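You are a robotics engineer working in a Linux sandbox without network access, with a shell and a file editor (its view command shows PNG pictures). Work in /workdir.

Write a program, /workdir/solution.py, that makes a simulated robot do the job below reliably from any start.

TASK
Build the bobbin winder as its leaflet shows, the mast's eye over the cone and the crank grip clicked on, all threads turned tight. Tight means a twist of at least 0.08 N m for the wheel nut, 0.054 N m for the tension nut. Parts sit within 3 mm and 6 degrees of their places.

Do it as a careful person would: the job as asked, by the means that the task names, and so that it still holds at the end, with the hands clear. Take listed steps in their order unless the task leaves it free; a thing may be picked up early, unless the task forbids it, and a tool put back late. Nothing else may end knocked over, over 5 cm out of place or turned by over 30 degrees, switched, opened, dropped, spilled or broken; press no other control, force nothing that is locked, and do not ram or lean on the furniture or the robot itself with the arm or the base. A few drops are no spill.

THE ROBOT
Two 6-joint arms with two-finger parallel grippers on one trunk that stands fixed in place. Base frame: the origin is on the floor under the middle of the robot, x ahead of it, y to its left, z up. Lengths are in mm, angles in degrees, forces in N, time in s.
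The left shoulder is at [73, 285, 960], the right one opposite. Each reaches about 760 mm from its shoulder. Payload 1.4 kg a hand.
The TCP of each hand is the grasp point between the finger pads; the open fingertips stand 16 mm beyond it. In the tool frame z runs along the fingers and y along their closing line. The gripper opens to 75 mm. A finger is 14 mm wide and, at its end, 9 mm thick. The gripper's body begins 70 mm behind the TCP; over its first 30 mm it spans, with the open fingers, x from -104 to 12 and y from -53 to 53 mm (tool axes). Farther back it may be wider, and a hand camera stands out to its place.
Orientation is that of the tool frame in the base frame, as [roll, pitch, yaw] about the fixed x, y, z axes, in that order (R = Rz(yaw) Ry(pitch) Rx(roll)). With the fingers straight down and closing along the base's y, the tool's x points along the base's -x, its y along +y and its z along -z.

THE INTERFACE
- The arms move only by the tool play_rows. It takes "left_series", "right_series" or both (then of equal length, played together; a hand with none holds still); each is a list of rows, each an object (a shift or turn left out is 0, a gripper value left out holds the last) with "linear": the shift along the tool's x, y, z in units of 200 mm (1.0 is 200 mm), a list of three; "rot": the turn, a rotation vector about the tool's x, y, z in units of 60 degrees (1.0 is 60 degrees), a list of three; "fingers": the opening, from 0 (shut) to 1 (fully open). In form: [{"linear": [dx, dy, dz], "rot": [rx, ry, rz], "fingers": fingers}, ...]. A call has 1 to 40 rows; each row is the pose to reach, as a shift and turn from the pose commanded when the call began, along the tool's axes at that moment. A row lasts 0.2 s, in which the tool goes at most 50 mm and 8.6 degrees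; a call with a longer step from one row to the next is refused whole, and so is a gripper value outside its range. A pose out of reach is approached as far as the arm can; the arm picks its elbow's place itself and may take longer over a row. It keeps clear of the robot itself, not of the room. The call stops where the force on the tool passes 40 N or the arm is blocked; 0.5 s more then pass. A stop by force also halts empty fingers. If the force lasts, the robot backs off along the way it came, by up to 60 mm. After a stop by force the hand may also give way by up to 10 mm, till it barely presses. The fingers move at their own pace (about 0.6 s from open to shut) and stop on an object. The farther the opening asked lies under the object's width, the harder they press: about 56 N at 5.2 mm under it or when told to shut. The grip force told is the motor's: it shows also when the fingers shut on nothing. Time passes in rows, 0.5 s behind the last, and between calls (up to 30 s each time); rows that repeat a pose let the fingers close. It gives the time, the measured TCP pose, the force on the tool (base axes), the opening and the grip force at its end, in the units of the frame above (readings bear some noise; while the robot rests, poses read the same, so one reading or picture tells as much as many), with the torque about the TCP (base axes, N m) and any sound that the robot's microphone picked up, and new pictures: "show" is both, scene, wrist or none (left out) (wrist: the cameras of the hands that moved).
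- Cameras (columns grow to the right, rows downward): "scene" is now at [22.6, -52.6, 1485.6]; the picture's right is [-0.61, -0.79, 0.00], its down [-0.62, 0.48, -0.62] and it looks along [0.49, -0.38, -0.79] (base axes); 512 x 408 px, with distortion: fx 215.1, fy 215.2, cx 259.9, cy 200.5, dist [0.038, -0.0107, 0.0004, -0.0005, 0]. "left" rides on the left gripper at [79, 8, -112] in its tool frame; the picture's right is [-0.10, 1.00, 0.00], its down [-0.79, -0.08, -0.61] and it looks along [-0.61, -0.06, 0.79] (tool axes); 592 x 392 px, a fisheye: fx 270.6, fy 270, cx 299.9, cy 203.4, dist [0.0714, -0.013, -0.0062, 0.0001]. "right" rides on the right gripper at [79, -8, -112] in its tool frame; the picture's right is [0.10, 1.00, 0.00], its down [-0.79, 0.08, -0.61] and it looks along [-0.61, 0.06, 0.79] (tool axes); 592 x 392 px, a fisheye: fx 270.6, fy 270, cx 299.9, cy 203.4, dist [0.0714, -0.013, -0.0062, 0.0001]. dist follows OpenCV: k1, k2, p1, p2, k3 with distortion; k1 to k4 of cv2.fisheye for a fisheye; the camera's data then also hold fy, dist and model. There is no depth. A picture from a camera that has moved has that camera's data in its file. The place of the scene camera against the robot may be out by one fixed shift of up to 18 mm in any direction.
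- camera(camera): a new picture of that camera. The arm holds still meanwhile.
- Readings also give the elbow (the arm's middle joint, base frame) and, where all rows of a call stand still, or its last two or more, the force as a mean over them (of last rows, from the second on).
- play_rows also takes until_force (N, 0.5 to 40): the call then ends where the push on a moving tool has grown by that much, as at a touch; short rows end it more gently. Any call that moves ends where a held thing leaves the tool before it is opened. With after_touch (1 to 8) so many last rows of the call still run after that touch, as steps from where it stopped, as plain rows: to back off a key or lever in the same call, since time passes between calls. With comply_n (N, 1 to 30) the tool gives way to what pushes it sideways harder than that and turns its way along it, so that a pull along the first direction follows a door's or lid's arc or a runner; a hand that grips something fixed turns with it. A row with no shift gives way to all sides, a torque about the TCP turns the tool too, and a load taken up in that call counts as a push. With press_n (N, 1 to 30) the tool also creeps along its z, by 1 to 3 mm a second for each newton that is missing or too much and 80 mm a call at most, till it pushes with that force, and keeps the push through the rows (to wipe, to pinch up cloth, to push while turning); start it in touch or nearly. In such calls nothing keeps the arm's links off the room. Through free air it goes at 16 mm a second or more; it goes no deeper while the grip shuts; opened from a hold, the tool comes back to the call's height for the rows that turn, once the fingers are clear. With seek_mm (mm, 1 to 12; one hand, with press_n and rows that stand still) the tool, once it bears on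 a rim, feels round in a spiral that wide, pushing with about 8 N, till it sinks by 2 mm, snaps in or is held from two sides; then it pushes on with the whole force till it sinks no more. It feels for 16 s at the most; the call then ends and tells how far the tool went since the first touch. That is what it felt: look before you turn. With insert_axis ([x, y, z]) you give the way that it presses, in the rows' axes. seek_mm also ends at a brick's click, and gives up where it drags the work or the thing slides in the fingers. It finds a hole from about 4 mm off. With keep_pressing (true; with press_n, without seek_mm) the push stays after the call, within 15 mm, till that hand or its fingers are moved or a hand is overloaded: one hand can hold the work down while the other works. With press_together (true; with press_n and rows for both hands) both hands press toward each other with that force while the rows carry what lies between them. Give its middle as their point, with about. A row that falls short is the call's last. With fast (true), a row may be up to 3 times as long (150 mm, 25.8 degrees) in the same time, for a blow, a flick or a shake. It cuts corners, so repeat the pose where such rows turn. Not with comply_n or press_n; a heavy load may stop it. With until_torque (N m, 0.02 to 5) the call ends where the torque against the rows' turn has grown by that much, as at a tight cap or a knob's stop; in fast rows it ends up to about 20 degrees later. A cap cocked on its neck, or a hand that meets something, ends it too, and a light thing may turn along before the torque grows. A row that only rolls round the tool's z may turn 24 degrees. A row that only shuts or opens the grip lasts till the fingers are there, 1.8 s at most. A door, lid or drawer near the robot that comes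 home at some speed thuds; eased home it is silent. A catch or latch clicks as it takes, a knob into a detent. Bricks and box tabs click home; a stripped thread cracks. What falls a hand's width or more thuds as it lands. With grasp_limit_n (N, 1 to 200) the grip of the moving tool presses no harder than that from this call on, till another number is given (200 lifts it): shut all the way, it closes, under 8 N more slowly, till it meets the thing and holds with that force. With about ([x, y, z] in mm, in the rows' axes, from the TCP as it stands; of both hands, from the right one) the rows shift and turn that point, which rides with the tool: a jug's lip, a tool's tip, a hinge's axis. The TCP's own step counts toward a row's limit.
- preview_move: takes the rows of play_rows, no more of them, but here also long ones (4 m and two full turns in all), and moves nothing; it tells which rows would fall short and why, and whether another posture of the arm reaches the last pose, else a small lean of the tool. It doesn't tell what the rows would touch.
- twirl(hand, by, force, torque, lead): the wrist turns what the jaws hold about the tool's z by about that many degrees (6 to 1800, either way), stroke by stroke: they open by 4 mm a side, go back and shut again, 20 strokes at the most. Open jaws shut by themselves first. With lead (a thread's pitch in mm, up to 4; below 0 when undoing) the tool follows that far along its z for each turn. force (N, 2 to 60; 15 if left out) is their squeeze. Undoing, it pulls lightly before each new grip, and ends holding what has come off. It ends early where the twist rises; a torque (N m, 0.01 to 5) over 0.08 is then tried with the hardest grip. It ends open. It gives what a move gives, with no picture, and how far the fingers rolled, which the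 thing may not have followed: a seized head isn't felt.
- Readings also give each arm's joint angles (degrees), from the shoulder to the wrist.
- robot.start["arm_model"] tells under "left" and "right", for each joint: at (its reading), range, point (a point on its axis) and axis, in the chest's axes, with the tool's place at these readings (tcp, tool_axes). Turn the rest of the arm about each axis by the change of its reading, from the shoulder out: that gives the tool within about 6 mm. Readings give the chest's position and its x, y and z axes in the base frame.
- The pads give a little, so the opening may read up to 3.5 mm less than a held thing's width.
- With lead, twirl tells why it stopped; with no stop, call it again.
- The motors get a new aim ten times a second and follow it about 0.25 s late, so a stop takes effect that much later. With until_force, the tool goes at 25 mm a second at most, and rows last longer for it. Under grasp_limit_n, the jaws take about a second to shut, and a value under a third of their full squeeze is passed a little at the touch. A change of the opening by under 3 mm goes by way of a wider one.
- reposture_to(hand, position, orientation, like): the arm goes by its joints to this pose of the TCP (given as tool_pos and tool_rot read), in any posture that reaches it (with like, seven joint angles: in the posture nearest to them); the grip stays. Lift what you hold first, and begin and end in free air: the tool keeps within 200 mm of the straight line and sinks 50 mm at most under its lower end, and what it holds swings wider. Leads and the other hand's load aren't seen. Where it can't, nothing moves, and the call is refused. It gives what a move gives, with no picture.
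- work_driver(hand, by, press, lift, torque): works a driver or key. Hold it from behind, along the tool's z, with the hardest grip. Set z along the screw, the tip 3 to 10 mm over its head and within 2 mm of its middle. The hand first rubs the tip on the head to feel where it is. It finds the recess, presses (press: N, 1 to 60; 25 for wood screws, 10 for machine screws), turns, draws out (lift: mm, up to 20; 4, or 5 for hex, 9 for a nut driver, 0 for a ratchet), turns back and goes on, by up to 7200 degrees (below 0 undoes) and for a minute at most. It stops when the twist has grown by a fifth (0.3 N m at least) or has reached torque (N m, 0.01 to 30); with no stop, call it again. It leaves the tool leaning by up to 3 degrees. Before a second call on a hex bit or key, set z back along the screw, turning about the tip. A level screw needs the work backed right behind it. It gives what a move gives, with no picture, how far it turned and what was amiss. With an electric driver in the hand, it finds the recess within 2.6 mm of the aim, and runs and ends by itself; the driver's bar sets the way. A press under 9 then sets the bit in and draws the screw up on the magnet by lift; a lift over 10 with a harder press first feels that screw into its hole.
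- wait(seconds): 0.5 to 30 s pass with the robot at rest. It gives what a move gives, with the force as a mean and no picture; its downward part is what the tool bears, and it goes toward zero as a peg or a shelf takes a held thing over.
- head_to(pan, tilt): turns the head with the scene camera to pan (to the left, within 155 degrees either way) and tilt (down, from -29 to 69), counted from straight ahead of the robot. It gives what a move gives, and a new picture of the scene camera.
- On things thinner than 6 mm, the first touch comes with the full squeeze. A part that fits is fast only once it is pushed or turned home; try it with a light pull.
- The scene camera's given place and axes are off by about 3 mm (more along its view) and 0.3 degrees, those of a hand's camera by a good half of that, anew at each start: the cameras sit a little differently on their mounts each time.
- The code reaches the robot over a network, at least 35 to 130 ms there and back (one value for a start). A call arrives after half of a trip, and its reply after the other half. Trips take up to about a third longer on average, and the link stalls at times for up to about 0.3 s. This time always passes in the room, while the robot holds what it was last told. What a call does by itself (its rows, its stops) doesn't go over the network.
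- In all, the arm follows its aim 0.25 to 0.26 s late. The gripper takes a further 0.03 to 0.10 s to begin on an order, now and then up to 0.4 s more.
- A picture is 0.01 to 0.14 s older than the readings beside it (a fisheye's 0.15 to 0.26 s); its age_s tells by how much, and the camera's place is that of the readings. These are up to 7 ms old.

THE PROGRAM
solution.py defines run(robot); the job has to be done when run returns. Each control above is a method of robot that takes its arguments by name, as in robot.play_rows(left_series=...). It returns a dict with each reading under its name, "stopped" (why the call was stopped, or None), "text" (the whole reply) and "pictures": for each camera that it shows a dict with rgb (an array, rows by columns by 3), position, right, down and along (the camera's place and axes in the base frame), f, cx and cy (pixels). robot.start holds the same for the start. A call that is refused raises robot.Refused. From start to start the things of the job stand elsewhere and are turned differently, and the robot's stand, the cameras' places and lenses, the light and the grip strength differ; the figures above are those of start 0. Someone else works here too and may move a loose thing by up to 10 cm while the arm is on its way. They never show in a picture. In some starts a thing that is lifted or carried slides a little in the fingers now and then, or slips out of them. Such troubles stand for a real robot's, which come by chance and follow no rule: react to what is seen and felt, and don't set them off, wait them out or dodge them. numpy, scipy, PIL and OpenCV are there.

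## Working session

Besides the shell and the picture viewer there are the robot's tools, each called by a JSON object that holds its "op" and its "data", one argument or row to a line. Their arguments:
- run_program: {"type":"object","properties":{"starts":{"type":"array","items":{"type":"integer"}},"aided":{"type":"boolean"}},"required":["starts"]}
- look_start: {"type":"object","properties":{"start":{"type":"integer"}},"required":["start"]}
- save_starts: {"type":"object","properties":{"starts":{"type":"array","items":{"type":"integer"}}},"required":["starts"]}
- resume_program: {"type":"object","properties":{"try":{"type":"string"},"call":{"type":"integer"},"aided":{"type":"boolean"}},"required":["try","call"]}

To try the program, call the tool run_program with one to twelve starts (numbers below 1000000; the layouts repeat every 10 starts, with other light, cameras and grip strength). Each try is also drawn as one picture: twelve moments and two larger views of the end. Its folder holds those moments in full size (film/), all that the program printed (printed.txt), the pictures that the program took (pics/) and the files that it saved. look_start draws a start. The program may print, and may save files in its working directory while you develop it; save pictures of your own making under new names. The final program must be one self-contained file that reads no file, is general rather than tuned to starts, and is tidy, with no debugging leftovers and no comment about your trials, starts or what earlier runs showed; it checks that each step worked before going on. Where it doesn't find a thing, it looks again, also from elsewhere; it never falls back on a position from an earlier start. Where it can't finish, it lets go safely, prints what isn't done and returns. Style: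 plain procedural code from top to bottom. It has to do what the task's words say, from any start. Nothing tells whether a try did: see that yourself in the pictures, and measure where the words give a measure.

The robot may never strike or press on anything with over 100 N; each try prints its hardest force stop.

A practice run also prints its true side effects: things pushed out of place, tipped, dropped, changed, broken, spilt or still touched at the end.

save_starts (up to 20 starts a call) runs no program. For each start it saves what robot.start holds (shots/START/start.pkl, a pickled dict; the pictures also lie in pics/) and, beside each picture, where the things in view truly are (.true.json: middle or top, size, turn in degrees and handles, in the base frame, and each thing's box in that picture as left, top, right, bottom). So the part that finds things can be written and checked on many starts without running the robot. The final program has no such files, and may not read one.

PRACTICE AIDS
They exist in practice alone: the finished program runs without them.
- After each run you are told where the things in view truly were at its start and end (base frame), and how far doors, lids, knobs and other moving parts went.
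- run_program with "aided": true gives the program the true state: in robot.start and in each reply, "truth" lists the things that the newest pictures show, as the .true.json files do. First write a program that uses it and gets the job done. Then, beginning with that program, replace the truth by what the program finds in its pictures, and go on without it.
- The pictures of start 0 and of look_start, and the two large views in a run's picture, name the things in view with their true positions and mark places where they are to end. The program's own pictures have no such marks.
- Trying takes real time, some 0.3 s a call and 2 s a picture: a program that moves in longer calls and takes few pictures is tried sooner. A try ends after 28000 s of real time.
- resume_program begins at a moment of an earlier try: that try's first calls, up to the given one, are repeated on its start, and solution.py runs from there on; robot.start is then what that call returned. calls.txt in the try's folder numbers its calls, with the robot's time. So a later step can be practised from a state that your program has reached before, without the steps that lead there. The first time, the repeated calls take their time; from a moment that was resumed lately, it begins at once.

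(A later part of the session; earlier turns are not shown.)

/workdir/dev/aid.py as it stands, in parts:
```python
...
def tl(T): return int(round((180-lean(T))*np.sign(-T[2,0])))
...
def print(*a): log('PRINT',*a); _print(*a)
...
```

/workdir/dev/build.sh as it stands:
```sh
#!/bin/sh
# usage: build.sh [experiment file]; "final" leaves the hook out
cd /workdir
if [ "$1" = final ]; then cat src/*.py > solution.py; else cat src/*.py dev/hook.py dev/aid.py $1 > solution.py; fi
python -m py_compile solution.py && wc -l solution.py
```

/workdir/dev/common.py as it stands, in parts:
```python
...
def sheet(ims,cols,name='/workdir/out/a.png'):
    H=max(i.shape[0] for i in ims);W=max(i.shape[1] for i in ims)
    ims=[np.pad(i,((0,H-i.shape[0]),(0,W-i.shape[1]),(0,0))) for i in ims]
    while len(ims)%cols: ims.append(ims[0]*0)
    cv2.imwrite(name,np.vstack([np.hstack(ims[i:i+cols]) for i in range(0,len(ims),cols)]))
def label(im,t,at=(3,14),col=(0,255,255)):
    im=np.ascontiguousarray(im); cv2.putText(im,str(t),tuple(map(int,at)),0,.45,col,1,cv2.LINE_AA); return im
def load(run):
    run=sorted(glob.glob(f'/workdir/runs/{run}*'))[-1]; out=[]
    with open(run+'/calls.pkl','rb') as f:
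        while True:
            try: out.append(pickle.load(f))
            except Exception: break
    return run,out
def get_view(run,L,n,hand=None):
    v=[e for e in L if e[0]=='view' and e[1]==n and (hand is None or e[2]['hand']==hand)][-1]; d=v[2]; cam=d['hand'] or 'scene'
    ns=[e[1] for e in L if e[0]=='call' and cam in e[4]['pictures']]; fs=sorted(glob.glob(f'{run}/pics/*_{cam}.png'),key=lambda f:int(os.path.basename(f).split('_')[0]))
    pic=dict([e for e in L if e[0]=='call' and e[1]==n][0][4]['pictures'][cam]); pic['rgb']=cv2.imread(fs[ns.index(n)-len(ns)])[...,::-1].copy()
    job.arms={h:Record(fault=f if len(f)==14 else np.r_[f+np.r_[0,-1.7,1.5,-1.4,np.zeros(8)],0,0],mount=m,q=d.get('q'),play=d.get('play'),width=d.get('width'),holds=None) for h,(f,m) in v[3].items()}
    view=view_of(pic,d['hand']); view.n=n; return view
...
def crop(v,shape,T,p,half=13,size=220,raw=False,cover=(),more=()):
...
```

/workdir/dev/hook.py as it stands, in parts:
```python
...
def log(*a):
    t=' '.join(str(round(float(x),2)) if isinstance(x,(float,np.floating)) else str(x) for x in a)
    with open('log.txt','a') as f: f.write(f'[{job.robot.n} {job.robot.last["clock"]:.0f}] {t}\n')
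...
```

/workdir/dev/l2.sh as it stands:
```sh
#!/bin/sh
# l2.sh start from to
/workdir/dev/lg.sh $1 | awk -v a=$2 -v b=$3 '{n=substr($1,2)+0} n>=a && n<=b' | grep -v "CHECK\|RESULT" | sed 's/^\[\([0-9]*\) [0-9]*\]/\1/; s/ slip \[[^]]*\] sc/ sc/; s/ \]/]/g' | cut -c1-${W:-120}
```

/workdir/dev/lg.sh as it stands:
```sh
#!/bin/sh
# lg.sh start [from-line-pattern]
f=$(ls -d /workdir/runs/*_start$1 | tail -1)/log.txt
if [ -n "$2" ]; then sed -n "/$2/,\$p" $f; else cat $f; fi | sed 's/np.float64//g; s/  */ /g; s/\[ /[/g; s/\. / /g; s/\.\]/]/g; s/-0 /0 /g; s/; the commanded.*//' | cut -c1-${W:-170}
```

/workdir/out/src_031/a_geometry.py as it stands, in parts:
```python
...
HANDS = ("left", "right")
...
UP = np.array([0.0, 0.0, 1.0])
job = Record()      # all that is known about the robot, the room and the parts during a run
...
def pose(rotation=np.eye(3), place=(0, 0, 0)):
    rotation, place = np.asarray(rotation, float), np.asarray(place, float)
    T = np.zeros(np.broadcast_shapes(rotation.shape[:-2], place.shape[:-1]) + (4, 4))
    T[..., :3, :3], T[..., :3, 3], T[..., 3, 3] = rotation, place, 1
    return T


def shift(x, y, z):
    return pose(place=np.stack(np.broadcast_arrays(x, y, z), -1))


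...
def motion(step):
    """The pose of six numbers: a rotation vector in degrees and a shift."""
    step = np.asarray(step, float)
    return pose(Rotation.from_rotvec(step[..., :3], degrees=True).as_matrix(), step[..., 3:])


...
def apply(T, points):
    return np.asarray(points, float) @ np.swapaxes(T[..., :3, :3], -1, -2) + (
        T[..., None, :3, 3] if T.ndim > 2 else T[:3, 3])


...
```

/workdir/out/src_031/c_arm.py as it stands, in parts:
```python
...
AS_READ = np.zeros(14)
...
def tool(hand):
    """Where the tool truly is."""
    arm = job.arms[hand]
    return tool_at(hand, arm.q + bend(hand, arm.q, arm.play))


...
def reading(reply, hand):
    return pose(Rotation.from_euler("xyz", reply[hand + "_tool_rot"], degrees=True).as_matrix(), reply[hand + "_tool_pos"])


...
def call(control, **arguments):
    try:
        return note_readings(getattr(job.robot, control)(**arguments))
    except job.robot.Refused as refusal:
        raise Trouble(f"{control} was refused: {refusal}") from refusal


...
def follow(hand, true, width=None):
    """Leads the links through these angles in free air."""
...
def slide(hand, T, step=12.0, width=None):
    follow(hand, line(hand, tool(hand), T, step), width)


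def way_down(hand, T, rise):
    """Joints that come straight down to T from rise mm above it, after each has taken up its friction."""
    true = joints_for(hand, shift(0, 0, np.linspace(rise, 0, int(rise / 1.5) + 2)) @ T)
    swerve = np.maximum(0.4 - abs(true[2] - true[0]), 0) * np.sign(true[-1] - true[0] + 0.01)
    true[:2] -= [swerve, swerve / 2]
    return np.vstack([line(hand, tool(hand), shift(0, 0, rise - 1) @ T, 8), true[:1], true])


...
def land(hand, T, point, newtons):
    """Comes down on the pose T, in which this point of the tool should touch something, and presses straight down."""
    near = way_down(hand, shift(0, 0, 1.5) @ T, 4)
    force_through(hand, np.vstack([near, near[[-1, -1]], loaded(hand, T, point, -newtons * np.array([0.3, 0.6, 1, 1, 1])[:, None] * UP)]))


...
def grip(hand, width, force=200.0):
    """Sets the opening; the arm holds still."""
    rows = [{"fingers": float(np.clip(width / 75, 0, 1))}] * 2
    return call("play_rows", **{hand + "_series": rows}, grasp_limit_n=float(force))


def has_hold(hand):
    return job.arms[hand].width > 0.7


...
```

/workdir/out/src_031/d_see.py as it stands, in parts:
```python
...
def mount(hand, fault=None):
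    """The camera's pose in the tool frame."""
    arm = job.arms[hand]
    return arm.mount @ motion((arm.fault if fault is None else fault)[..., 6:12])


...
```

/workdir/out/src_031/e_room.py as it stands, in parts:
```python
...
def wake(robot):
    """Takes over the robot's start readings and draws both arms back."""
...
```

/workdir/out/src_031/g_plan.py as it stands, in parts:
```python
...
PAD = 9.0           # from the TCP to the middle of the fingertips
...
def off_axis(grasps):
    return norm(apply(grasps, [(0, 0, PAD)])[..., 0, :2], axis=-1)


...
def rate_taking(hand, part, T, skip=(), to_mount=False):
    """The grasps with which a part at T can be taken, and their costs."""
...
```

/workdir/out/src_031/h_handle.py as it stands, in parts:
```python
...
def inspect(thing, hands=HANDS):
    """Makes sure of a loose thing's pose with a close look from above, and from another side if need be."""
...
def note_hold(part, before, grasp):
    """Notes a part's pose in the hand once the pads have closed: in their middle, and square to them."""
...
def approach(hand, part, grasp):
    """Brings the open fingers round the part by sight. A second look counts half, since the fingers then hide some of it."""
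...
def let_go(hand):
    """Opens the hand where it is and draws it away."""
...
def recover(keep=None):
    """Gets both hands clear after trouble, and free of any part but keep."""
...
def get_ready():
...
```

```bash
cd /workdir; cat dev/calls.py; python dev/calls.py 031_start120 676 686; python dev/calls.py 031_start126 723 729;  python dev/calls.py 031_start126 782 788; python dev/calls.py 031_start126 832 838; grep -h -B6 "held thing left" runs/031_start12[07]/log.txt | grep -E "pick|TEXT" | cut -c1-130
```

```text
exec(open('/workdir/dev/common.py').read())
run,L=load(sys.argv[1]); a,b=int(sys.argv[2]),int(sys.argv[3]); job.arms={h:Record(fault=AS_READ) for h in HANDS}; aim={}
for e in L:
    if e[0]!='call': continue
    n,name,k,r=e[1:]
    if name=='start': aim={h:reading(r,h) for h in HANDS}
    if 'clock' not in r: continue
    for h in HANDS:
        rows=k.get(h+'_series')
        if name=='reposture_to' and k['hand']==h: aim[h]=pose(Rotation.from_euler('xyz',k['orientation'],degrees=True).as_matrix(),k['position'])
        elif rows and 'linear' in rows[-1]: aim[h]=aim[h]@motion(np.r_[np.multiply(rows[-1]['rot'],60),np.multiply(rows[-1]['linear'],200)])
        if a<=n<=b and (rows or k.get('hand')==h):
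            q=joints_for(h,reading(r,h),AS_READ); ex=[l for l in r['text'].split('\n') if l.strip() and not l.startswith(('left','right','chest','head','clock'))]
            print(n,name[:4],h[0],len(rows or []),'q',q.round(1),'aim-q',(joints_for(h,aim[h],AS_READ)-q).round(1),'d',(aim[h]-reading(r,h))[:3,3].round(0),'F',r[h+'_wrist_force'],'w',r[h+'_grip_width'],r['stopped'] or '',ex or '')
    if r.get('stopped'): aim={h:reading(r,h) for h in HANDS}
676 play r 2 q [-41.2  42.8 114.   30.6  33.4 -77.6] aim-q [ 0.   0.  -0.2 -0.  -0.2  0.1] d [ 1. -1. -0.] F [0.5, 0.3, 0.3] w 17.7  
677 play r 2 q [-41.2  42.8 114.   30.7  33.4 -77.6] aim-q [ 0.   0.1 -0.2 -0.1 -0.2  0.1] d [ 1. -1. -0.] F [-0.8, 0.5, 0.4] w 2.1  
678 play r 7 q [-41.   36.1 113.4  37.8  33.6 -78.3] aim-q [-0.  -0.5 -0.2  0.3  0.4  0.4] d [ 1. -0.  4.] F [-0.5, 0.1, -0.4] w 2.1  
680 repo r 0 q [-41.2  36.1 113.5  37.6  33.5 -78.3] aim-q [ 0.1  0.  -0.1  0.2  0.1  0.1] d [0. 1. 0.] F [-0.1, 0.6, 0.6] w 2.1  
681 play r 39 q [  0.6  35.5 102.2 -10.   37.3  22.6] aim-q [-0.   0.2  0.4 -0.6  0.4  0.2] d [-1.  1. -2.] F [0.5, 0.0, 1.1] w 2.1  
683 play r 10 q [  1.8  34.6 106.2 -15.8  32.4  18.8] aim-q [ 0.1  0.7  0.3 -0.9  0.5  0.2] d [-1.  2. -5.] F [-0.5, 0.5, 0.8] w 0.0 stopped in row 9 (right hand): the held thing left the tool; the commanded pose is now the measured one ['stopped in row 9 (right hand): the held thing left the tool; the commanded pose is now the measured one']
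684 play r 2 q [  1.7  34.7 106.1 -15.6  32.4  18.8] aim-q [ 0.  -0.  -0.  -0.2 -0.  -0. ] d [1. 0. 1.] F [-0.3, 0.2, -0.6] w 0.0  
685 play r 2 q [  1.8  34.6 106.3 -15.9  32.2  18.7] aim-q [-0.   0.  -0.1  0.1  0.2  0.1] d [0. 0. 1.] F [1.1, 0.1, -0.8] w 13.8  
686 play r 6 q [ -1.2  25.7 111.6 -11.3  34.5  21. ] aim-q [-0.2 -0.4  0.5  0.1  0.2 -0.1] d [-2. -1.  0.] F [1.2, 0.1, -0.4] w 13.8  
723 play r 2 q [20.1 71.1 51.9 13.5 -9.9 21.1] aim-q [ 0.1  0.2 -0.2  0.1  0.1 -0. ] d [-0.  1. -1.] F [0.4, -0.2, -0.3] w 17.5  
724 play r 2 q [20.1 71.1 52.  13.3 -9.8 21. ] aim-q [ 0.1  0.2 -0.3  0.3  0.1  0. ] d [-0.  1. -1.] F [0.7, 0.4, 0.1] w 2.5  
725 play r 7 q [ 19.8  67.1  50.8  18.6 -10.   21.1] aim-q [-0.1 -0.6 -0.5  0.2  0.   0.2] d [ 4. -0. 10.] F [-0.3, 0.4, 0.1] w 2.5  
727 repo r 0 q [19.8 67.  51.1 18.3 -9.9 21.2] aim-q [-0.   0.1 -0.3  0.3 -0.1 -0. ] d [ 0. -0.  0.] F [2.2, 1.2, 0.6] w 2.5  
728 play r 17 q [ 29.   55.9  67.3  30.4 -23.4 -18.1] aim-q [  9.4  -9.3  21.4  18.1 -19.4 -46. ] d [-140.  -38.   -9.] F [-1.0, -0.5, 0.0] w 0.0 stopped in row 8 (right hand): the held thing left the tool; the commanded pose is now the measured one ['stopped in row 8 (right hand): the held thing left the tool; the commanded pose is now the measured one']
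729 play r 2 q [ 29.   56.   66.7  30.5 -23.6 -18.2] aim-q [ 0.  -0.1  0.5 -0.1  0.1  0.1] d [-2. -1. -2.] F [-0.8, 0.4, 0.7] w 0.0  
782 play r 2 q [ 21.5  71.   49.9  70.5  17.2 -52.6] aim-q [ 0.1 -0.4  1.  -0.7 -0.1 -0. ] d [-1.  0. -1.] F [-3.2, 0.3, 0.9] w 18.3  
783 play r 2 q [ 21.5  70.7  50.4  70.1  17.2 -52.7] aim-q [ 0.1 -0.2  0.5 -0.3 -0.1  0. ] d [-1. -0. -1.] F [-0.4, 0.5, 0.6] w 2.3  
784 play r 7 q [ 21.3  67.4  47.9  76.2  17.3 -52.5] aim-q [-0.  -0.8  0.2  0.1  0.3  0.1] d [1. 1. 6.] F [0.1, 0.0, 0.0] w 2.3  
786 repo r 0 q [ 21.3  67.3  48.1  76.   17.3 -52.6] aim-q [ 0.   0.  -0.2  0.2 -0.   0.1] d [0. 0. 1.] F [-0.8, 0.1, 0.2] w 2.3  
787 play r 30 q [ 34.4  57.6  52.6  37.4  21.5 -24.8] aim-q [ 17.7  -1.8  22.8 -60.4   1.   34.2] d [-68. 170.  15.] F [-1.9, -0.3, -0.4] w 0.1 stopped in row 15 (right hand): the held thing left the tool; the commanded pose is now the measured one ['stopped in row 15 (right hand): the held thing left the tool; the commanded pose is now the measured one']
788 play r 2 q [ 34.3  57.6  52.6  37.5  21.5 -24.7] aim-q [ 0.   0.  -0.  -0.1 -0.  -0. ] d [0. 1. 0.] F [-1.4, -0.5, -0.2] w 0.1  
832 play l 14 q [-29.7  53.7  79.5  21.4  -7.9 -19.1] aim-q [0.2 1.1 0.4 1.1 0.3 0.1] d [ -9.   8. -13.] F [1.0, 0.1, 2.4] w 18.5  
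833 play l 2 q [-29.7  53.6  79.4  21.4  -7.9 -19.1] aim-q [ 0.1  0.1 -0.1 -0.   0.   0. ] d [ 1.  0. -0.] F [1.0, 1.3, -0.7] w 18.5  
834 play l 2 q [-29.7  53.7  79.4  21.4  -7.9 -19.1] aim-q [ 0.1  0.1 -0.  -0.   0.   0. ] d [ 1.  1. -0.] F [0.4, -1.4, 0.0] w 2.4  
835 play l 7 q [-29.4  49.3  77.4  27.6  -8.1 -19.3] aim-q [ 0.1 -0.5 -0.3  0.3 -0.1 -0.1] d [ 2. -0.  6.] F [-0.5, 0.2, -0.6] w 0.0  
837 play l 2 q [-29.5  49.4  77.4  27.6  -8.1 -19.2] aim-q [ 0.1 -0.  -0.1  0.  -0.  -0. ] d [1. 0. 1.] F [-0.3, 0.0, -0.2] w 0.0 stopped in row 1 (left hand): the held thing left the tool; the commanded pose is now the measured one ['stopped in row 1 (left hand): the held thing left the tool; the commanded pose is now the measured one']
838 play l 2 q [-29.5  49.4  77.3  27.6  -8.1 -19.3] aim-q [ 0.  -0.   0.  -0.   0.   0.1] d [ 0.  0. -0.] F [-1.5, 0.0, -0.7] w 14.1  
[106 281]  pick wheel right tilt 46 at [ 2.  6. 29.]
[109 285]   see wheel pick 0.79 0.81 [0.2 0.8 1.1]
[112 292]   see wheel pick 0.37 0.71 [ 0.3 -1.3 -0.6]
[114 295]   TEXT stopped in row 7 (right hand): the held thing left the tool; the commanded pose is now the measured one ['stopped
[667 1473]  pick mast right tilt -32 at [ 4. -7. 84.]
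[670 1489]   see mast pick 0.61 0.91 [-0.6  1.2 -0.3]
[674 1498]   see mast pick 0.58 0.9 [ 0.6 -0.8  0.1]
[679 1506]  picked w 2.1 sc 0.75 slip [ 0.3 -0.5 -2.3  0.9  0.4 -0.1] err [ 3.1  2.2 -0.4 92. ]
[683 1524]   TEXT stopped in row 9 (right hand): the held thing left the tool; the commanded pose is now the measured one ['stoppe
[236 545]  pick spindle right tilt 20 at [-1. -3. 29.]
[239 551]   see spindle pick 0.6 0.48 [ 1.9  1.1 -0.3]
[241 555]   see spindle pick 0.47 0.24 [-0.2  1.4 -1.3]
[244 558]  picked w 16.6 sc 0.5 slip [ 0.7 -0.6  0.   0.1  0.3 -0.1] err [ 0.7 -0.3  1.8  0. ]
[246 562]   TEXT stopped in row 9 (right hand): the held thing left the tool; the commanded pose is now the measured one ['stopped
```

```bash
cd /workdir; cat > dev/mastpicks.py <<'EOF'
exec(open('/workdir/dev/common.py').read())
import re
rows=[]
for f in sorted(glob.glob(f'/workdir/runs/{sys.argv[1]}*/log.txt')):
    cur=None
    for l in open(f):
        n=int(l.split()[0][1:]) if l.startswith('[') else 0
        m=re.search(r'\]  pick (.*?) (left|right) tilt (-?\d+) at \[(.*)\]',l)
        if m:
            cur=None
            if m[1]=='mast': cur=dict(run=f.split('/')[-2],n=n,tilt=int(m[3]),at=np.array(m[4].split(),float),w=0,out='ok',pn=0); rows.append(cur)
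        if cur is None: continue
        m=re.search(r'picked w ([\d.]+) sc ([\d.]+) slip \[(.*?)\]',l)
        if m: cur.update(w=float(m[1]),pn=n,slip=m[3])
        if cur['out']=='ok':
            if 'held thing left' in l or 'has left' in l: cur['out']=f'DROP+{n-cur["pn"] if cur["pn"] else 0}'
            if 'missed' in l: cur['out']='MISS'
            if "isn't where" in l: cur['out']='notseen'
        if 'laid' in l or 'seated' in l: cur=None
if __name__=='__main__':
  for r in rows: print(r['run'][-3:],r['pn'],'t',r['tilt'],r['at'],'w',r['w'],r['out'],end=' | ')
EOF
python dev/mastpicks.py '0[23][0189]' | tr '|' '\n' | grep -v notseen | awk '{printf "%s ;", $0; if (NR%2==0) print ""}'
```

```text
t47 0 t 38 [ 4. -6. 85.] w 0 MISS  ; t90 641 t 12 [  4.  -8. 105.] w 2.1 ok  ;
 t90 670 t -22 [ 4. -7. 82.] w 2.2 ok  ; t91 120 t 17 [  1.  -8. 107.] w 2.4 ok  ;
 t91 682 t -22 [ 5. -7. 82.] w 2.2 ok  ; t92 480 t 43 [  5.  -5. 136.] w 2.3 ok  ;
 t92 0 t 46 [  5.  -4. 111.] w 0 MISS  ; t92 0 t 46 [  5.  -4. 111.] w 0 MISS  ;
 t92 807 t 26 [-15. -20. 155.] w 2.3 ok  ; t92 0 t 46 [  5.  -4. 111.] w 0 MISS  ;
 t92 864 t -33 [ 4. -7. 84.] w 2.1 ok  ; t92 896 t 32 [-19. -15. 163.] w 1.8 ok  ;
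 t92 928 t 49 [ 7. -0. 86.] w 2.4 ok  ; t92 1084 t 27 [-24.  -7. 155.] w 2.1 ok  ;
 t92 1111 t -21 [-5.  7. 82.] w 2.5 ok  ; t93 752 t 39 [ 4. -6. 52.] w 2.0 ok  ;
 t93 783 t -30 [ 4. -7. 62.] w 2.1 ok  ; t94 133 t 41 [  2.  -7. 111.] w 2.2 ok  ;
 t94 786 t 11 [  5.  -7. 130.] w 2.2 ok  ; t94 815 t 42 [  2.  -6. 111.] w 2.3 ok  ;
 t96 0 t 53 [-60. -47. 150.] w 0 MISS  ; t96 0 t 54 [-61. -48. 150.] w 0 MISS  ;
 t96 0 t 54 [-61. -48. 150.] w 0 MISS  ; t96 0 t 61 [-60. -46. 149.] w 0 MISS  ;
 t96 0 t 42 [ 1. -7. 52.] w 0 MISS  ; t96 916 t 43 [ 1. -7. 52.] w 0.8 DROP+2  ;
 t96 0 t 49 [  6.  -3. 136.] w 0 MISS  ; t96 1009 t 39 [-3.  6. 99.] w 2.2 ok  ;
 t96 1038 t 43 [ -4.   6. 111.] w 2.1 DROP+2  ; t96 1073 t 22 [ -5.   7. 107.] w 2.2 ok  ;
 t96 1102 t 43 [ -4.   6. 111.] w 2.2 ok  ; t97 610 t -3 [ 4. -8. 77.] w 2.4 ok  ;
 t97 638 t 43 [ 5. -5. 64.] w 2.2 ok  ; t97 667 t 49 [ 4.  6. 86.] w 2.4 ok  ;
 t98 94 t 36 [-64. -48. 155.] w 2.5 ok  ; t98 767 t 27 [-15. -20. 155.] w 2.4 ok  ;
 t98 799 t -32 [ 4. -7. 62.] w 2.2 ok  ; t99 0 t 69 [-66. -44. 151.] w 0 MISS  ;
 t99 0 t 56 [-64. -44. 156.] w 0 MISS  ; t99 826 t 57 [-64. -44. 156.] w 2.2 ok  ;
 t99 857 t 32 [  4.  -7. 109.] w 2.3 ok  ; t99 887 t 33 [ 4. -7. 84.] w 2.1 ok  ;
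 t99 920 t 22 [ 4. -7. 82.] w 2.1 ok  ; t99 952 t 32 [ 4. -7. 84.] w 2.2 ok  ;
 t99 988 t 33 [  4.  -7. 109.] w 2.1 ok  ; t99 1016 t 42 [ 4. -6. 86.] w 2.1 ok  ;
 t99 1044 t 41 [ 4. -6. 86.] w 2.1 ok  ; t99 1073 t 42 [ 3. -6. 86.] w 2.0 ok  ;
 t99 1102 t 42 [ 3. -6. 86.] w 2.0 ok  ; t99 1137 t 43 [ 3. -6. 86.] w 2.1 ok  ;
 t99 1167 t -32 [ 4. -7. 84.] w 2.4 ok  ; t99 1199 t 36 [-18. -16. 163.] w 1.9 ok  ;
 t99 1328 t 23 [-0.  9. 55.] w 2.1 ok  ; t99 1357 t -22 [-5.  7. 82.] w 2.0 ok  ;
 105 288 t 46 [-64. -48. 156.] w 2.3 ok  ; 105 317 t -23 [ 5. -7. 82.] w 2.1 ok  ;
 112 208 t 43 [ 4. -5. 86.] w 2.3 ok  ; 112 237 t -23 [ 4. -8. 82.] w 1.8 ok  ;
 112 272 t 54 [ 7.  0. 85.] w 2.0 ok  ; 116 450 t 39 [ 3. -6. 74.] w 2.2 ok  ;
 116 481 t -34 [ 4. -6. 85.] w 2.0 ok  ; 117 181 t 16 [ 4. -7. 54.] w 2.3 ok  ;
 117 208 t -30 [ 4. -7. 84.] w 2.4 ok  ; 117 253 t -4 [  1.   0. 112.] w 3.2 ok  ;
 119 0 t -39 [-43. -35. 161.] w 0 MISS  ; 119 376 t 54 [-64. -45. 156.] w 2.2 ok  ;
 119 405 t 12 [ 5. -8. 80.] w 2.0 ok  ; 119 435 t -33 [ 4. -7. 62.] w 2.1 ok  ;
 119 463 t 53 [ 7.  1. 85.] w 1.9 ok  ; 120 650 t 23 [ 4. -7. 82.] w 1.9 ok  ;
 120 679 t -32 [ 4. -7. 84.] w 2.1 DROP+4  ; 121 132 t 28 [  1.  -8. 134.] w 2.3 ok  ;
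 121 719 t 42 [ 4. -6. 86.] w 2.5 ok  ; 121 746 t -23 [ 4. -7. 82.] w 2.4 ok  ;
 122 696 t 43 [ 4. -6. 86.] w 2.3 ok  ; 122 725 t -32 [ 4. -7. 62.] w 2.3 ok  ;
 122 756 t 49 [ 7. -1. 86.] w 2.3 ok  ; 123 732 t 29 [ 3. -7. 53.] w 2.1 ok  ;
 123 760 t -32 [ 4. -7. 62.] w 2.3 ok  ; 124 135 t 42 [  2.  -7. 111.] w 2.4 ok  ;
 124 741 t 43 [  3.  -6. 111.] w 2.0 ok  ; 125 741 t 56 [-64. -47. 157.] w 2.7 ok  ;
 125 776 t 25 [-15. -20. 156.] w 2.3 ok  ; 125 804 t -22 [ 4. -7. 82.] w 2.3 ok  ;
 126 726 t 44 [ 1. -7. 74.] w 2.5 DROP+2  ; 126 758 t 27 [ 4. -7. 75.] w 2.0 ok  ;
 126 785 t -21 [ 4. -7. 82.] w 2.3 DROP+2  ; 126 0 t 28 [ 4. -7. 75.] w 0 DROP+0  ;
 126 865 t 29 [ 4. -7. 75.] w 2.0 ok  ; 126 894 t -31 [ 4. -7. 84.] w 2.0 ok  ;
 126 0 t -14 [ 2. -1. 65.] w 0 MISS  ; 127 653 t -1 [  4.  -8. 102.] w 2.3 ok  ;
 127 680 t -32 [ 4. -7. 84.] w 2.3 ok  ; 127 710 t -8 [  1.   1. 112.] w 2.8 ok  ;
 128 116 t 35 [-64. -48. 155.] w 2.4 ok  ; 128 814 t 22 [  5.  -7. 132.] w 2.3 ok  ;
 128 841 t -32 [ 4. -7. 62.] w 2.2 ok  ; 129 0 t -42 [-42. -35. 161.] w 0 MISS  ;
 129 0 t 57 [-64. -44. 156.] w 0 MISS  ; 129 811 t 59 [-64. -45. 155.] w 2.3 ok  ;
 129 839 t -24 [ 5. -7. 82.] w 2.1 DROP+9  ; 129 886 t 48 [ 7.  0. 86.] w 2.2 ok  ;
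  ;
```

```bash
cd /workdir; cat > dev/slips2.py <<'EOF'
import re,glob,sys,numpy as np
for f in sorted(glob.glob(f'/workdir/runs/{sys.argv[1]}*/log.txt')):
    txt='';first=False
    for l in open(f):
        m=re.search(r'\]  pick (.*?) (left|right) tilt (-?\d+)',l)
        if m: kind=m[1];first=True
        if ' picked ' in l:
            s=np.array(re.search(r'slip \[(.*?)\]',l)[1].split(),float)
            if np.linalg.norm(s[3:])>3.2 or 'SLID' in l: txt+=f' | {kind} lift {s[3:]}'
        if 'held thing left' in l: txt+=f' | {kind} DROP'
        if ' near ' in l and first:
            first=False
            s=np.array(re.search(r'slip \[(.*?)\]',l)[1].split(),float); v=[np.array(x.split(),float) for x in re.findall(r'\[([-\d. e]+)\]',l)[1:]]
            e=(v[1][:3]-v[0]).round(1) if len(v)>2 else np.zeros(3)
            if np.linalg.norm(s)>3.2 or 'SLID' in l or np.linalg.norm(e)>4: txt+=f' | {kind} {s} e{e}'
    print(f.split('/')[-2][-3:],re.sub(r'\s+',' ',txt))
EOF
python dev/slips2.py '0[23][18]_'; grep -h -m1 -A0 "finger_force" start0/*.txt 2>/dev/null | head -2; cat > /tmp/z.py <<'EOF'
exec(open('/workdir/dev/common.py').read())
for s in list(range(90,100))+list(range(120,130)):
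    run,L=load(f'0??_start{s}'); F=[max(e[4].get('left_finger_force',0),e[4].get('right_finger_force',0)) for e in L if e[0]=='call']; print(s,np.percentile(F,97).round(0),end=' | ')
EOF
python /tmp/z.py
```

```text
t47 
t90  | mast [ 0.1 -0.5 1.7] e[ 2.4 -3.5 0.4]
t91  | mast [-0.6 0.2 1.7] e[ 2.7 -3.9 -1.1]
t92  | mast lift [ 0. -0. 0.] | mast [ 0.5 -0.3 -0.1] e[-2.6 5.7 -2.1] | mast lift [ 3.2 1.8 -0.5]
t93  | tyre [0.5 0.4 0.3] e[-0.8 -0.6 4. ] | cone lift [ 1.2 -4.5 -14. ] | cone [ 1.2 -4.6 -14. ] e[ 3.2 -6. -14.9] | cone DROP | mast [ 0.1 -0. -0.3] e[-1. 1.9 -3.7]
t94  | disc DROP | disc DROP | rod [-0.9 -0.6 1.7] e[ 2.5 1.2 -3.1] | mast lift [ 2. -0.3 -4.2]
t95  | washer DROP | washer DROP
t96  | bobbin [-0.3 -0.8 1.2] e[ 2.6 2.2 -2.1] | seat [0.2 0. 0. ] e[ 4.5 -6.2 3.8] | cone DROP | cone DROP | mast DROP | mast DROP | mast lift [ 0.1 -0.3 -4.2] | mast DROP | mast DROP | mast [ 0.2 0.1 -1.8] e[ 2.7 -4.4 9.6]
t97 
t98  | tyre [-0.3 -0. 0.3] e[-4. 0.7 1. ] | rod [-0.4 -0.2 0.3] e[0.4 3.6 2.3]
t99 
120  | wheel DROP | wheel DROP | mast DROP | mast DROP
121 
122  | rod [ 0.7 -0.3 -0. ] e[-3.6 -2.6 -0.1] | mast [ 0.7 -2.2 0.6] e[-2.3 4.1 0. ]
123  | spindle [0.7 0.3 0.2] e[-1. -0.1 4. ]
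124  | rod [-1. -0.9 1.4] e[ 2.3 2.2 -4. ] | mast [ 0.8 -0. 2.1] e[-2.2 1.7 -4.2]
125  | rod [-0.9 -0.1 0.5] e[ 2.6 3.1 -2.3] | mast [-0.8 1.2 -0.4] e[-1.8 3.9 -0.2]
126  | cone [-2.5 0.2 1.1] e[-0.1 -3.9 1.8] | mast DROP | mast DROP | mast DROP | mast DROP | mast DROP | mast [ 1.6 0.7 -0.4] e[ 2. -4.2 -0.2]
127  | spindle DROP | spindle DROP
128  | washer [ 0.1 -0. -0.1] e[5.6 0.7 0.4]
129  | mast lift [ 3.7 3.2 -0.6] | mast DROP
90 56.0 | 91 50.0 | 92 56.0 | 93 58.0 | 94 57.0 | 95 54.0 | 96 52.0 | 97 51.0 | 98 54.0 | 99 59.0 | 120 56.0 | 121 50.0 | 122 56.0 | 123 58.0 | 124 57.0 | 125 54.0 | 126 52.0 | 127 51.0 | 128 54.0 | 129 59.0 | 
```

```bash
cd /workdir; cat > /tmp/z.py <<'EOF'
exec(open('/workdir/dev/common.py').read())
ims=[]
for r,ns in (('031_start126',(726,758,785,865,894)),('031_start120',(650,679,682)),('031_start127',(653,680)),('028_start96',(1009,1038))):
    run,L=load(r)
    for n in ns:
        v=get_view(run,L,n); T=v.T@inv(mount(v.hand)); im=crop(v,None,T,(0,0,12),24,380,raw=True); ims.append(label(im,f'{r[-3:]}:{n}'))
        # true pose
        tr=[t for e in L if e[0]=='call' and e[1]==n for t in e[4].get('truth',[]) if t['name']=='thread mast']
sheet(ims,4)
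EOF
python /tmp/z.py
```

```text
(no output)
```

View /workdir/out/a.png

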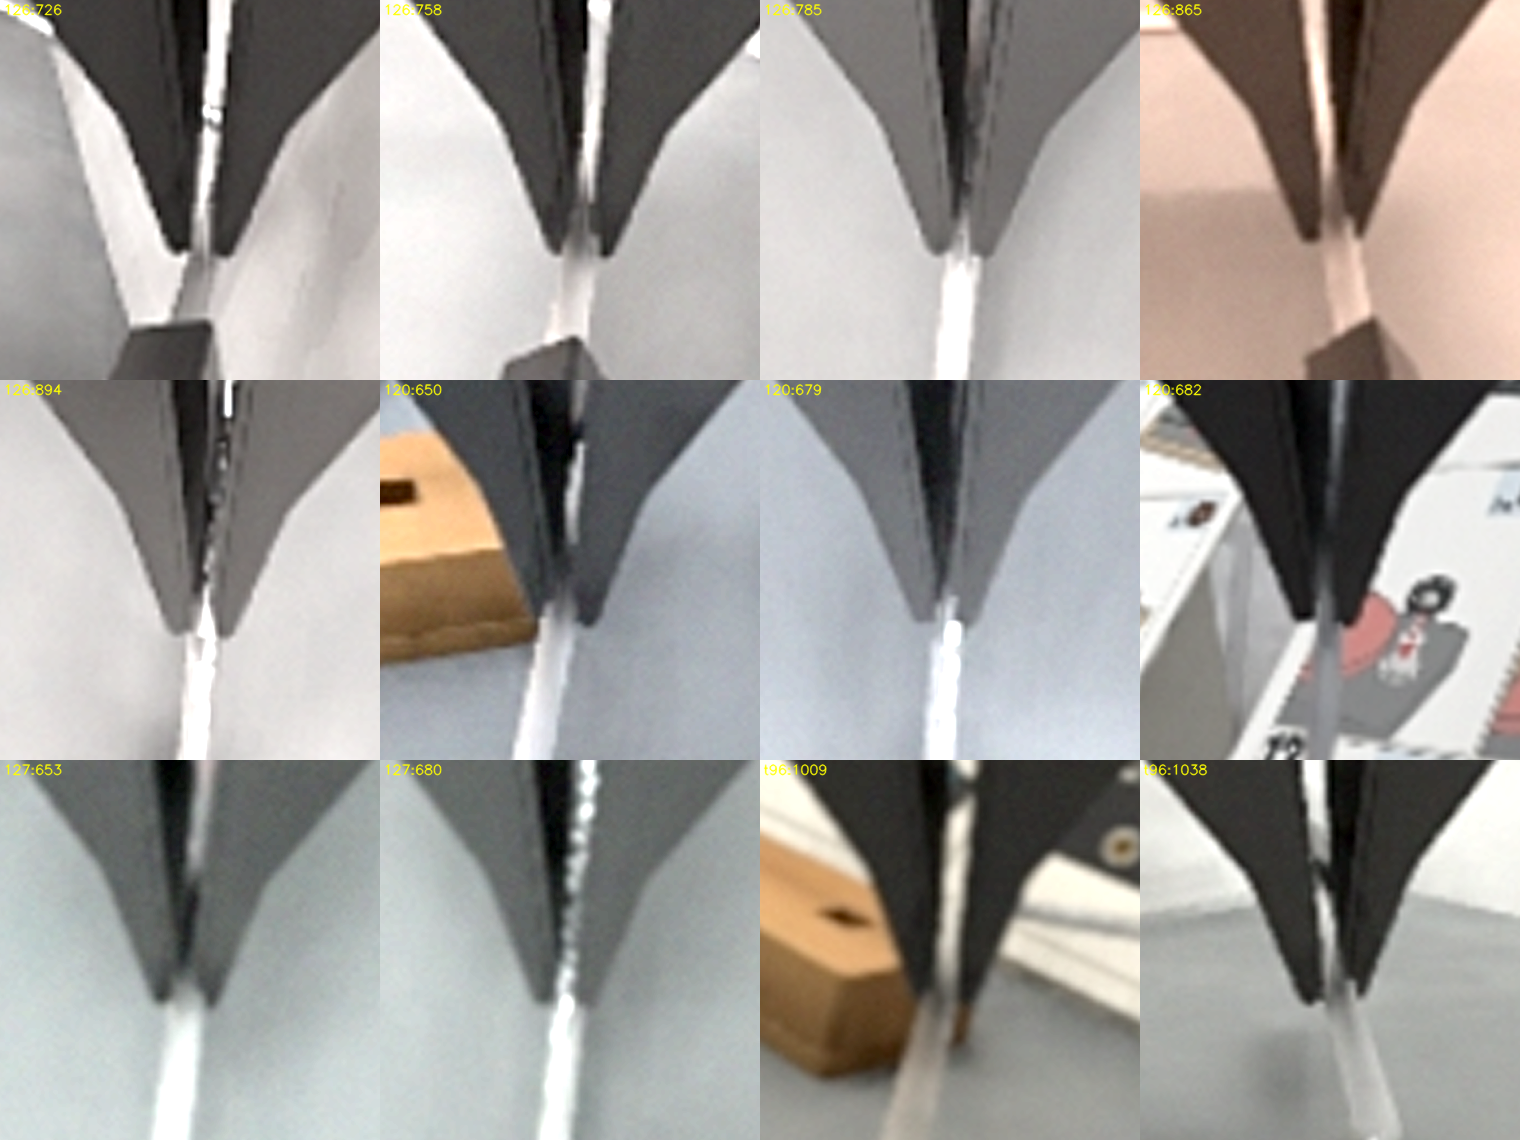

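```bash
cd /workdir; cat > dev/x_bite.py <<'EOF'
def main(robot):
    wake(robot); get_ready(); part=first('mast')
    for up in (0,1,2,2.5,3,3.5,1.5,2.5):
      try:
        inspect(part)
        best=None
        for hand in HANDS:
            g,c=rate_taking(hand,part,part.T); pad=apply(g,[(0,0,PAD)])[:,0] if len(g) else None
            if len(g):
                c=c+100*(off_axis(g)>3)+abs(pad[:,2]-79)/2+50*abs((part.T@g)[:,2,1])
                if best is None or c.min()<best[0]: best=(c.min(),hand,g[np.argmin(c)])
        _,hand,G=best; arm=job.arms[hand]
        approach(hand,part,G); T0=tool(hand)
        if up:
            slide(hand,shift(0,0,8)@T0,4); follow(hand,way_down(hand,shift(0,0,up)@T0,5))
        real=(tool(hand)-T0)[2,3]; before=inv(tool(hand))@part.T
        grip(hand,0); ws=[arm.width]; log('BITE up',up,real,'tilt',tl(T0),'w',arm.width)
        if not has_hold(hand): let_go(hand); continue
        note_hold(part,before,G); arm.holds=part; T1=shift(0,0,14)@tool(hand)
        for k in range(6):
            slide(hand,T1@shift(0,0,0) if k%2==0 else shift(0,0,45)@T1,14); ws.append(arm.width); call('wait',seconds=1.5); ws.append(arm.width)
        log('  widths',np.array(ws))
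        slide(hand,shift(0,0,5)@T0,8); land(hand,T0,PAD*UP,1); let_go(hand)
      except Trouble as t: log('TROUBLE',np.array(ws),t); recover()
EOF
dev/build.sh dev/x_bite.py
```

```text
2610 solution.py
```

{"op": "run_program", "data": {
  "starts": [133],
  "aided": true
}}

```text
start 133: the program ran to its end; ended at 632 s after 325 calls; force stops 0; side effects: none; picture: runs/032_start133/film.png
truly, at the start (base frame, mm): winder base middle [487.0, -197.0, 772.0], turned -90.0 degrees; thrust washer middle [340.0, -14.0, 755.0], turned -81.0 degrees; drive wheel middle [343.0, -314.0, 753.0], turned -98.0 degrees; winder spindle middle [208.0, -16.0, 758.0], turned 98.0 degrees; rubber tyre middle [215.0, -149.0, 744.0], turned 131.0 degrees; plastic bobbin middle [262.0, -315.0, 746.0], turned 50.0 degrees; tension disc middle [349.0, -73.0, 755.0], turned -81.0 degrees; tension disc middle [358.0, -133.0, 755.0], turned -81.0 degrees; tension spring middle [247.0, -240.0, 748.0], turned 157.0 degrees; cone rod middle [490.0, -403.0, 788.0], turned -89.0 degrees; cone seat middle [313.0, -211.0, 754.0], turned 174.0 degrees; winding cone middle [288.0, -473.0, 788.0], turned 137.0 degrees; thread mast middle [428.0, -465.0, 748.0], turned -136.0 degrees; wheel nut middle [352.0, 73.0, 745.0], turned -74.0 degrees; crank grip middle [474.0, -4.0, 757.0], turned 34.0 degrees; tension nut middle [213.0, -345.0, 745.0], turned 145.0 degrees
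truly, at the end (base frame, mm): winder base middle [487.0, -197.0, 772.0], turned -90.0 degrees; thrust washer middle [340.0, -14.0, 755.0], turned -81.0 degrees; drive wheel middle [343.0, -314.0, 753.0], turned -98.0 degrees; winder spindle middle [208.0, -16.0, 758.0], turned 98.0 degrees; rubber tyre middle [215.0, -149.0, 744.0], turned 131.0 degrees; plastic bobbin middle [262.0, -315.0, 746.0], turned 50.0 degrees; tension disc middle [349.0, -73.0, 755.0], turned -81.0 degrees; tension disc middle [358.0, -133.0, 755.0], turned -81.0 degrees; cone rod middle [490.0, -402.0, 788.0], turned -89.0 degrees; cone seat middle [313.0, -211.0, 754.0], turned 174.0 degrees; winding cone middle [288.0, -473.0, 788.0], turned 137.0 degrees; thread mast middle [424.0, -466.0, 748.0], turned -126.0 degrees; wheel nut middle [352.0, 73.0, 745.0], turned -74.0 degrees; crank grip middle [474.0, -4.0, 757.0], turned 34.0 degrees; tension nut middle [213.0, -345.0, 745.0], turned 145.0 degrees; rod block middle [491.0, -427.0, 751.0], turned -89.0 degrees
```

```bash
cd /workdir; grep -E "BITE|widths|TROUBLE|Trace|Error" runs/032_start133/log.txt | cut -c1-200; for f in runs/031_*; do echo $f $(grep -E "END" $f/log.txt); done; ls -la --time-style=full-iso runs/031_*/log.txt | awk '{print $7}'
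```

```text
[89 207] BITE up 0 0.0 tilt 39 w 2.2
[101 229]   widths [2.2 2.2 2.2 2.2 2.2 2.2 2.2 2.2 2.2 2.2 2.2 2.2 2.2]
[127 278] BITE up 1 0.4 tilt 40 w 2.4
[139 300]   widths [2.4 2.4 2.4 2.4 2.4 2.4 2.4 2.4 2.4 2.4 2.4 2.4 2.4]
[165 347] BITE up 2 2.39 tilt 39 w 2.4
[177 369]   widths [2.4 2.4 2.4 2.4 2.4 2.4 2.4 2.4 2.4 2.4 2.4 2.4 2.4]
[202 412] BITE up 2.5 3.27 tilt 40 w 0.1
[224 448] BITE up 3 2.28 tilt 39 w 0.4
[247 487] BITE up 3.5 3.25 tilt 38 w 0.0
[271 531] BITE up 1.5 0.3 tilt 39 w 2.5
[283 552]   widths [2.5 2.5 2.5 2.5 2.5 2.5 2.5 2.5 2.5 2.5 2.5 2.5 2.5]
[308 601] BITE up 2.5 2.48 tilt 38 w 2.3
[320 622]   widths [2.3 2.3 2.3 2.3 2.3 2.3 2.3 2.3 2.3 2.3 2.3 2.3 2.3]
runs/031_start120 [900 2033] END cpu 528.61
runs/031_start121 [766 1829] END cpu 366.26
runs/031_start122 [1288 3360] END cpu 727.23
runs/031_start123 [781 1589] END cpu 311.93
runs/031_start124 [780 1740] END cpu 360.22
runs/031_start125 [824 1915] END cpu 415.14
runs/031_start126 [1037 2418] END cpu 615.75
runs/031_start127 [731 1654] END cpu 363.02
runs/031_start128 [863 2004] END cpu 412.31
runs/031_start129 [919 2016] END cpu 455.37
01:02:24.768537476
00:57:15.524537476
01:40:25.816537476
00:53:33.676537476
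00:58:09.660537476
01:00:57.520537476
01:10:24.584537476
00:56:21.972537476
01:01:03.620537476
01:03:55.048537476
```

```bash
cd /workdir; cat > /tmp/z.py <<'EOF'
sys_argv=None
import sys; sys.argv=['x','0[23][18]_start']
exec(open('/workdir/dev/mastpicks.py').read().split("if __name__")[0])
job.arms={h:Record(fault=AS_READ) for h in HANDS}; last=None; out=[]
for r in rows:
    if r['run'][-3:] not in('126','120','t96','127','121','124','129','122') or r['out']=='notseen' or abs(r['at'][0])>8: continue
    if r['run']!=last:
        run,L=load(r['run']); last=r['run']; C={}; aim={}
        for e in L:
            if e[0]!='call': continue
            n,name,k,rr=e[1:]
            if name=='start': aim={h:reading(rr,h) for h in HANDS}
            if 'clock' not in rr: continue
            for h in HANDS:
                rw=k.get(h+'_series')
                if name=='reposture_to' and k['hand']==h: aim[h]=pose(Rotation.from_euler('xyz',k['orientation'],degrees=True).as_matrix(),k['position'])
                elif rw and 'linear' in rw[-1]: aim[h]=aim[h]@motion(np.r_[np.multiply(rw[-1]['rot'],60),np.multiply(rw[-1]['linear'],200)])
                if rw: C[n]=(h,rw,aim[h],reading(rr,h),rr)
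            if rr.get('stopped'): aim={h:reading(rr,h) for h in HANDS}
    g=[n for n in sorted(C) if n>r['n'] and C[n][1][-1]=={'fingers':0.0}][0]
    h,_,A,R,rr=C[g-2]; tip=lambda T:apply(T,(0,0,16))[2]
    out.append(f"{r['run'][-3:]}:{g} t{r['tilt']} {r['out']} press {tip(R)-tip(A):.1f} relax {tip(C[g-1][3])-tip(R):.1f} shut {tip(C[g][3])-tip(C[g-1][3]):.1f} w{C[g][4][h+'_grip_width']}")
for i in range(0,len(out),2): print(' | '.join(out[i:i+2]))
EOF
python /tmp/z.py; grep -E " near " runs/031_start126/log.txt | awk '{$1=$1};1' | cut -c1-110 | head -0; W=120 dev/l2.sh 126 894 976 | grep -v "in? F" | head -64
```

```text
894 picked w 2.0 sc 0.68 slip [-0.6 -0.1 0.6 1.7 0 -1.6] err [8 1.3 -2.2 92]
894 work yaw 0.0 stroke 0.0 tilt 60
897 near [0.4 1.8 18.1] true [2.4 -2.4 17.9 1] sc 0.54 0.85
899 near [-0.1 1.8 4.2] true [3.2 -3.7 7.2 1] sc 0.66 0.6
900 in? True [2 -3.2 -4.4]
902 push 3 [-0.4 2.3 -3.9]
903 touch [0 1.2 -2.3] true [3.5 -3.4 0.4 1] sc 0.66 0.49
904 rub [0 -0] 2.0 [-2.3 0.4 -2.1]
906 push 5 [-3.1 0.8 -3.7]
907 touch [-3.6 2.3 -3.2] true [0.7 -1.4 0.5 0] sc 0.62 0.44
907 lowered False
908 touch [-3.5 2.1 -3.2] true [0.7 -1.6 0.4 0] sc 0.59 0.44
909 rub [0.7 -0.9] 2.0 [-1.4 -0.4 -1.4]
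910 rub [1.6 -0.6] 2.7 [-1.7 -1.3 -1.1]
910 withdraw
915 near [-2 1 16.3] true [2.3 -5.7 16.1 2] sc 0.59 0.83
918 touch [2 -1.8 0] true [6.9 -9.3 -0.1 2] sc 0.55 0.61
919 rub [0.3 -0.5] 2.2 [-3.1 0.3 0.2]
920 rub [2.2 -0.7] 2.9 [-1.2 -1.8 0.3]
920 withdraw
925 near [-1.2 2.6 19.2] true [1.4 -1.7 19.6 1] sc 0.65 0.8
928 touch [3 -2 0.2] true [4 -5 1 3] sc 0.55 0.59
929 rub [-0.3 -0.1] 2.4 [-1.6 -0.1 0.5]
930 rub [0.7 0] 3.1 [-2.1 -1.3 -0.6]
930 withdraw
935 near [-0.5 1.1 14.1] true [2.1 -5.1 14.2 3] sc 0.68 0.81
938 touch [0.4 -0.3 -0.6] true [3.1 -6.6 1 3] sc 0.67 0.62
939 rub [-0.4 0] 2.6 [-1.5 -0.1 0]
940 rub [0.6 0] 3.3 [1.5 -6.5 -10.1]
940 in? True [1.5 -6.5 -10.1]
942 push 3 [-0.5 1.6 -11]
943 touch [-0.2 1.4 -11.3] true [3.3 -5.1 -9.5 8] sc 0.67 0.5
944 rub [0 -0] 2.0 [-2.3 -1 -10.9]
946 push 5 [-1.8 1.3 -12.4]
947 touch [-1.8 0.9 -13.8] true [2 -4.3 -9.6 9] sc 0.69 0.48
949 push 5 [-0.6 1.5 -13.9]
950 touch [-0.5 1.4 -13.9] true [2 -4 -9.6 9] sc 0.69 0.42
951 rub [0.7 -1.5] 2.5 [-0.8 -0.6 -13]
953 push 7 [-1.4 -1.5 -15.5]
954 touch [-1.4 -1.6 -13.9] true [2.3 -6.1 -9.7 11] sc 0.68 0.42
956 rub [0 -0] 3.0 [-2.4 -0.8 -13.7]
958 TEXT stopped in row 10 (right hand): the arm was blocked
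958 push 9 [-3.1 7.4 -7.2]
959 touch [-3.1 5.8 -8.1] true [0.9 -0.4 -6.2 16] sc 0.59 0.63
959 lowered False
959 withdraw
962 PRINT Trying the mast again: the mast is stuck
970 STEP mast 6
970 pick mast left tilt -14 at [2 -1 65]
973 see mast pick 0.28 0.88 [-4.9 5.4 -0.4]
975 see mast pick 0.29 0.7 [0.3 0.1 -0.1]
976 PRINT Trying the mast again: the fingers missed the mastTraceback (most recent call last):
  File "/tmp/z.py", line 22, in <module>
    out.append(f"{r['run'][-3:]}:{g} t{r['tilt']} {r['out']} press {tip(R)-tip(A):.1f} relax {tip(C[g-1][3])-tip(R):.1f} shut {tip(C[g][3])-tip(C[g-1][3]):.1f} w{C[g][4][h+'_grip_width']}")
                                                                                                  ~^^^^^
KeyError: 753
```

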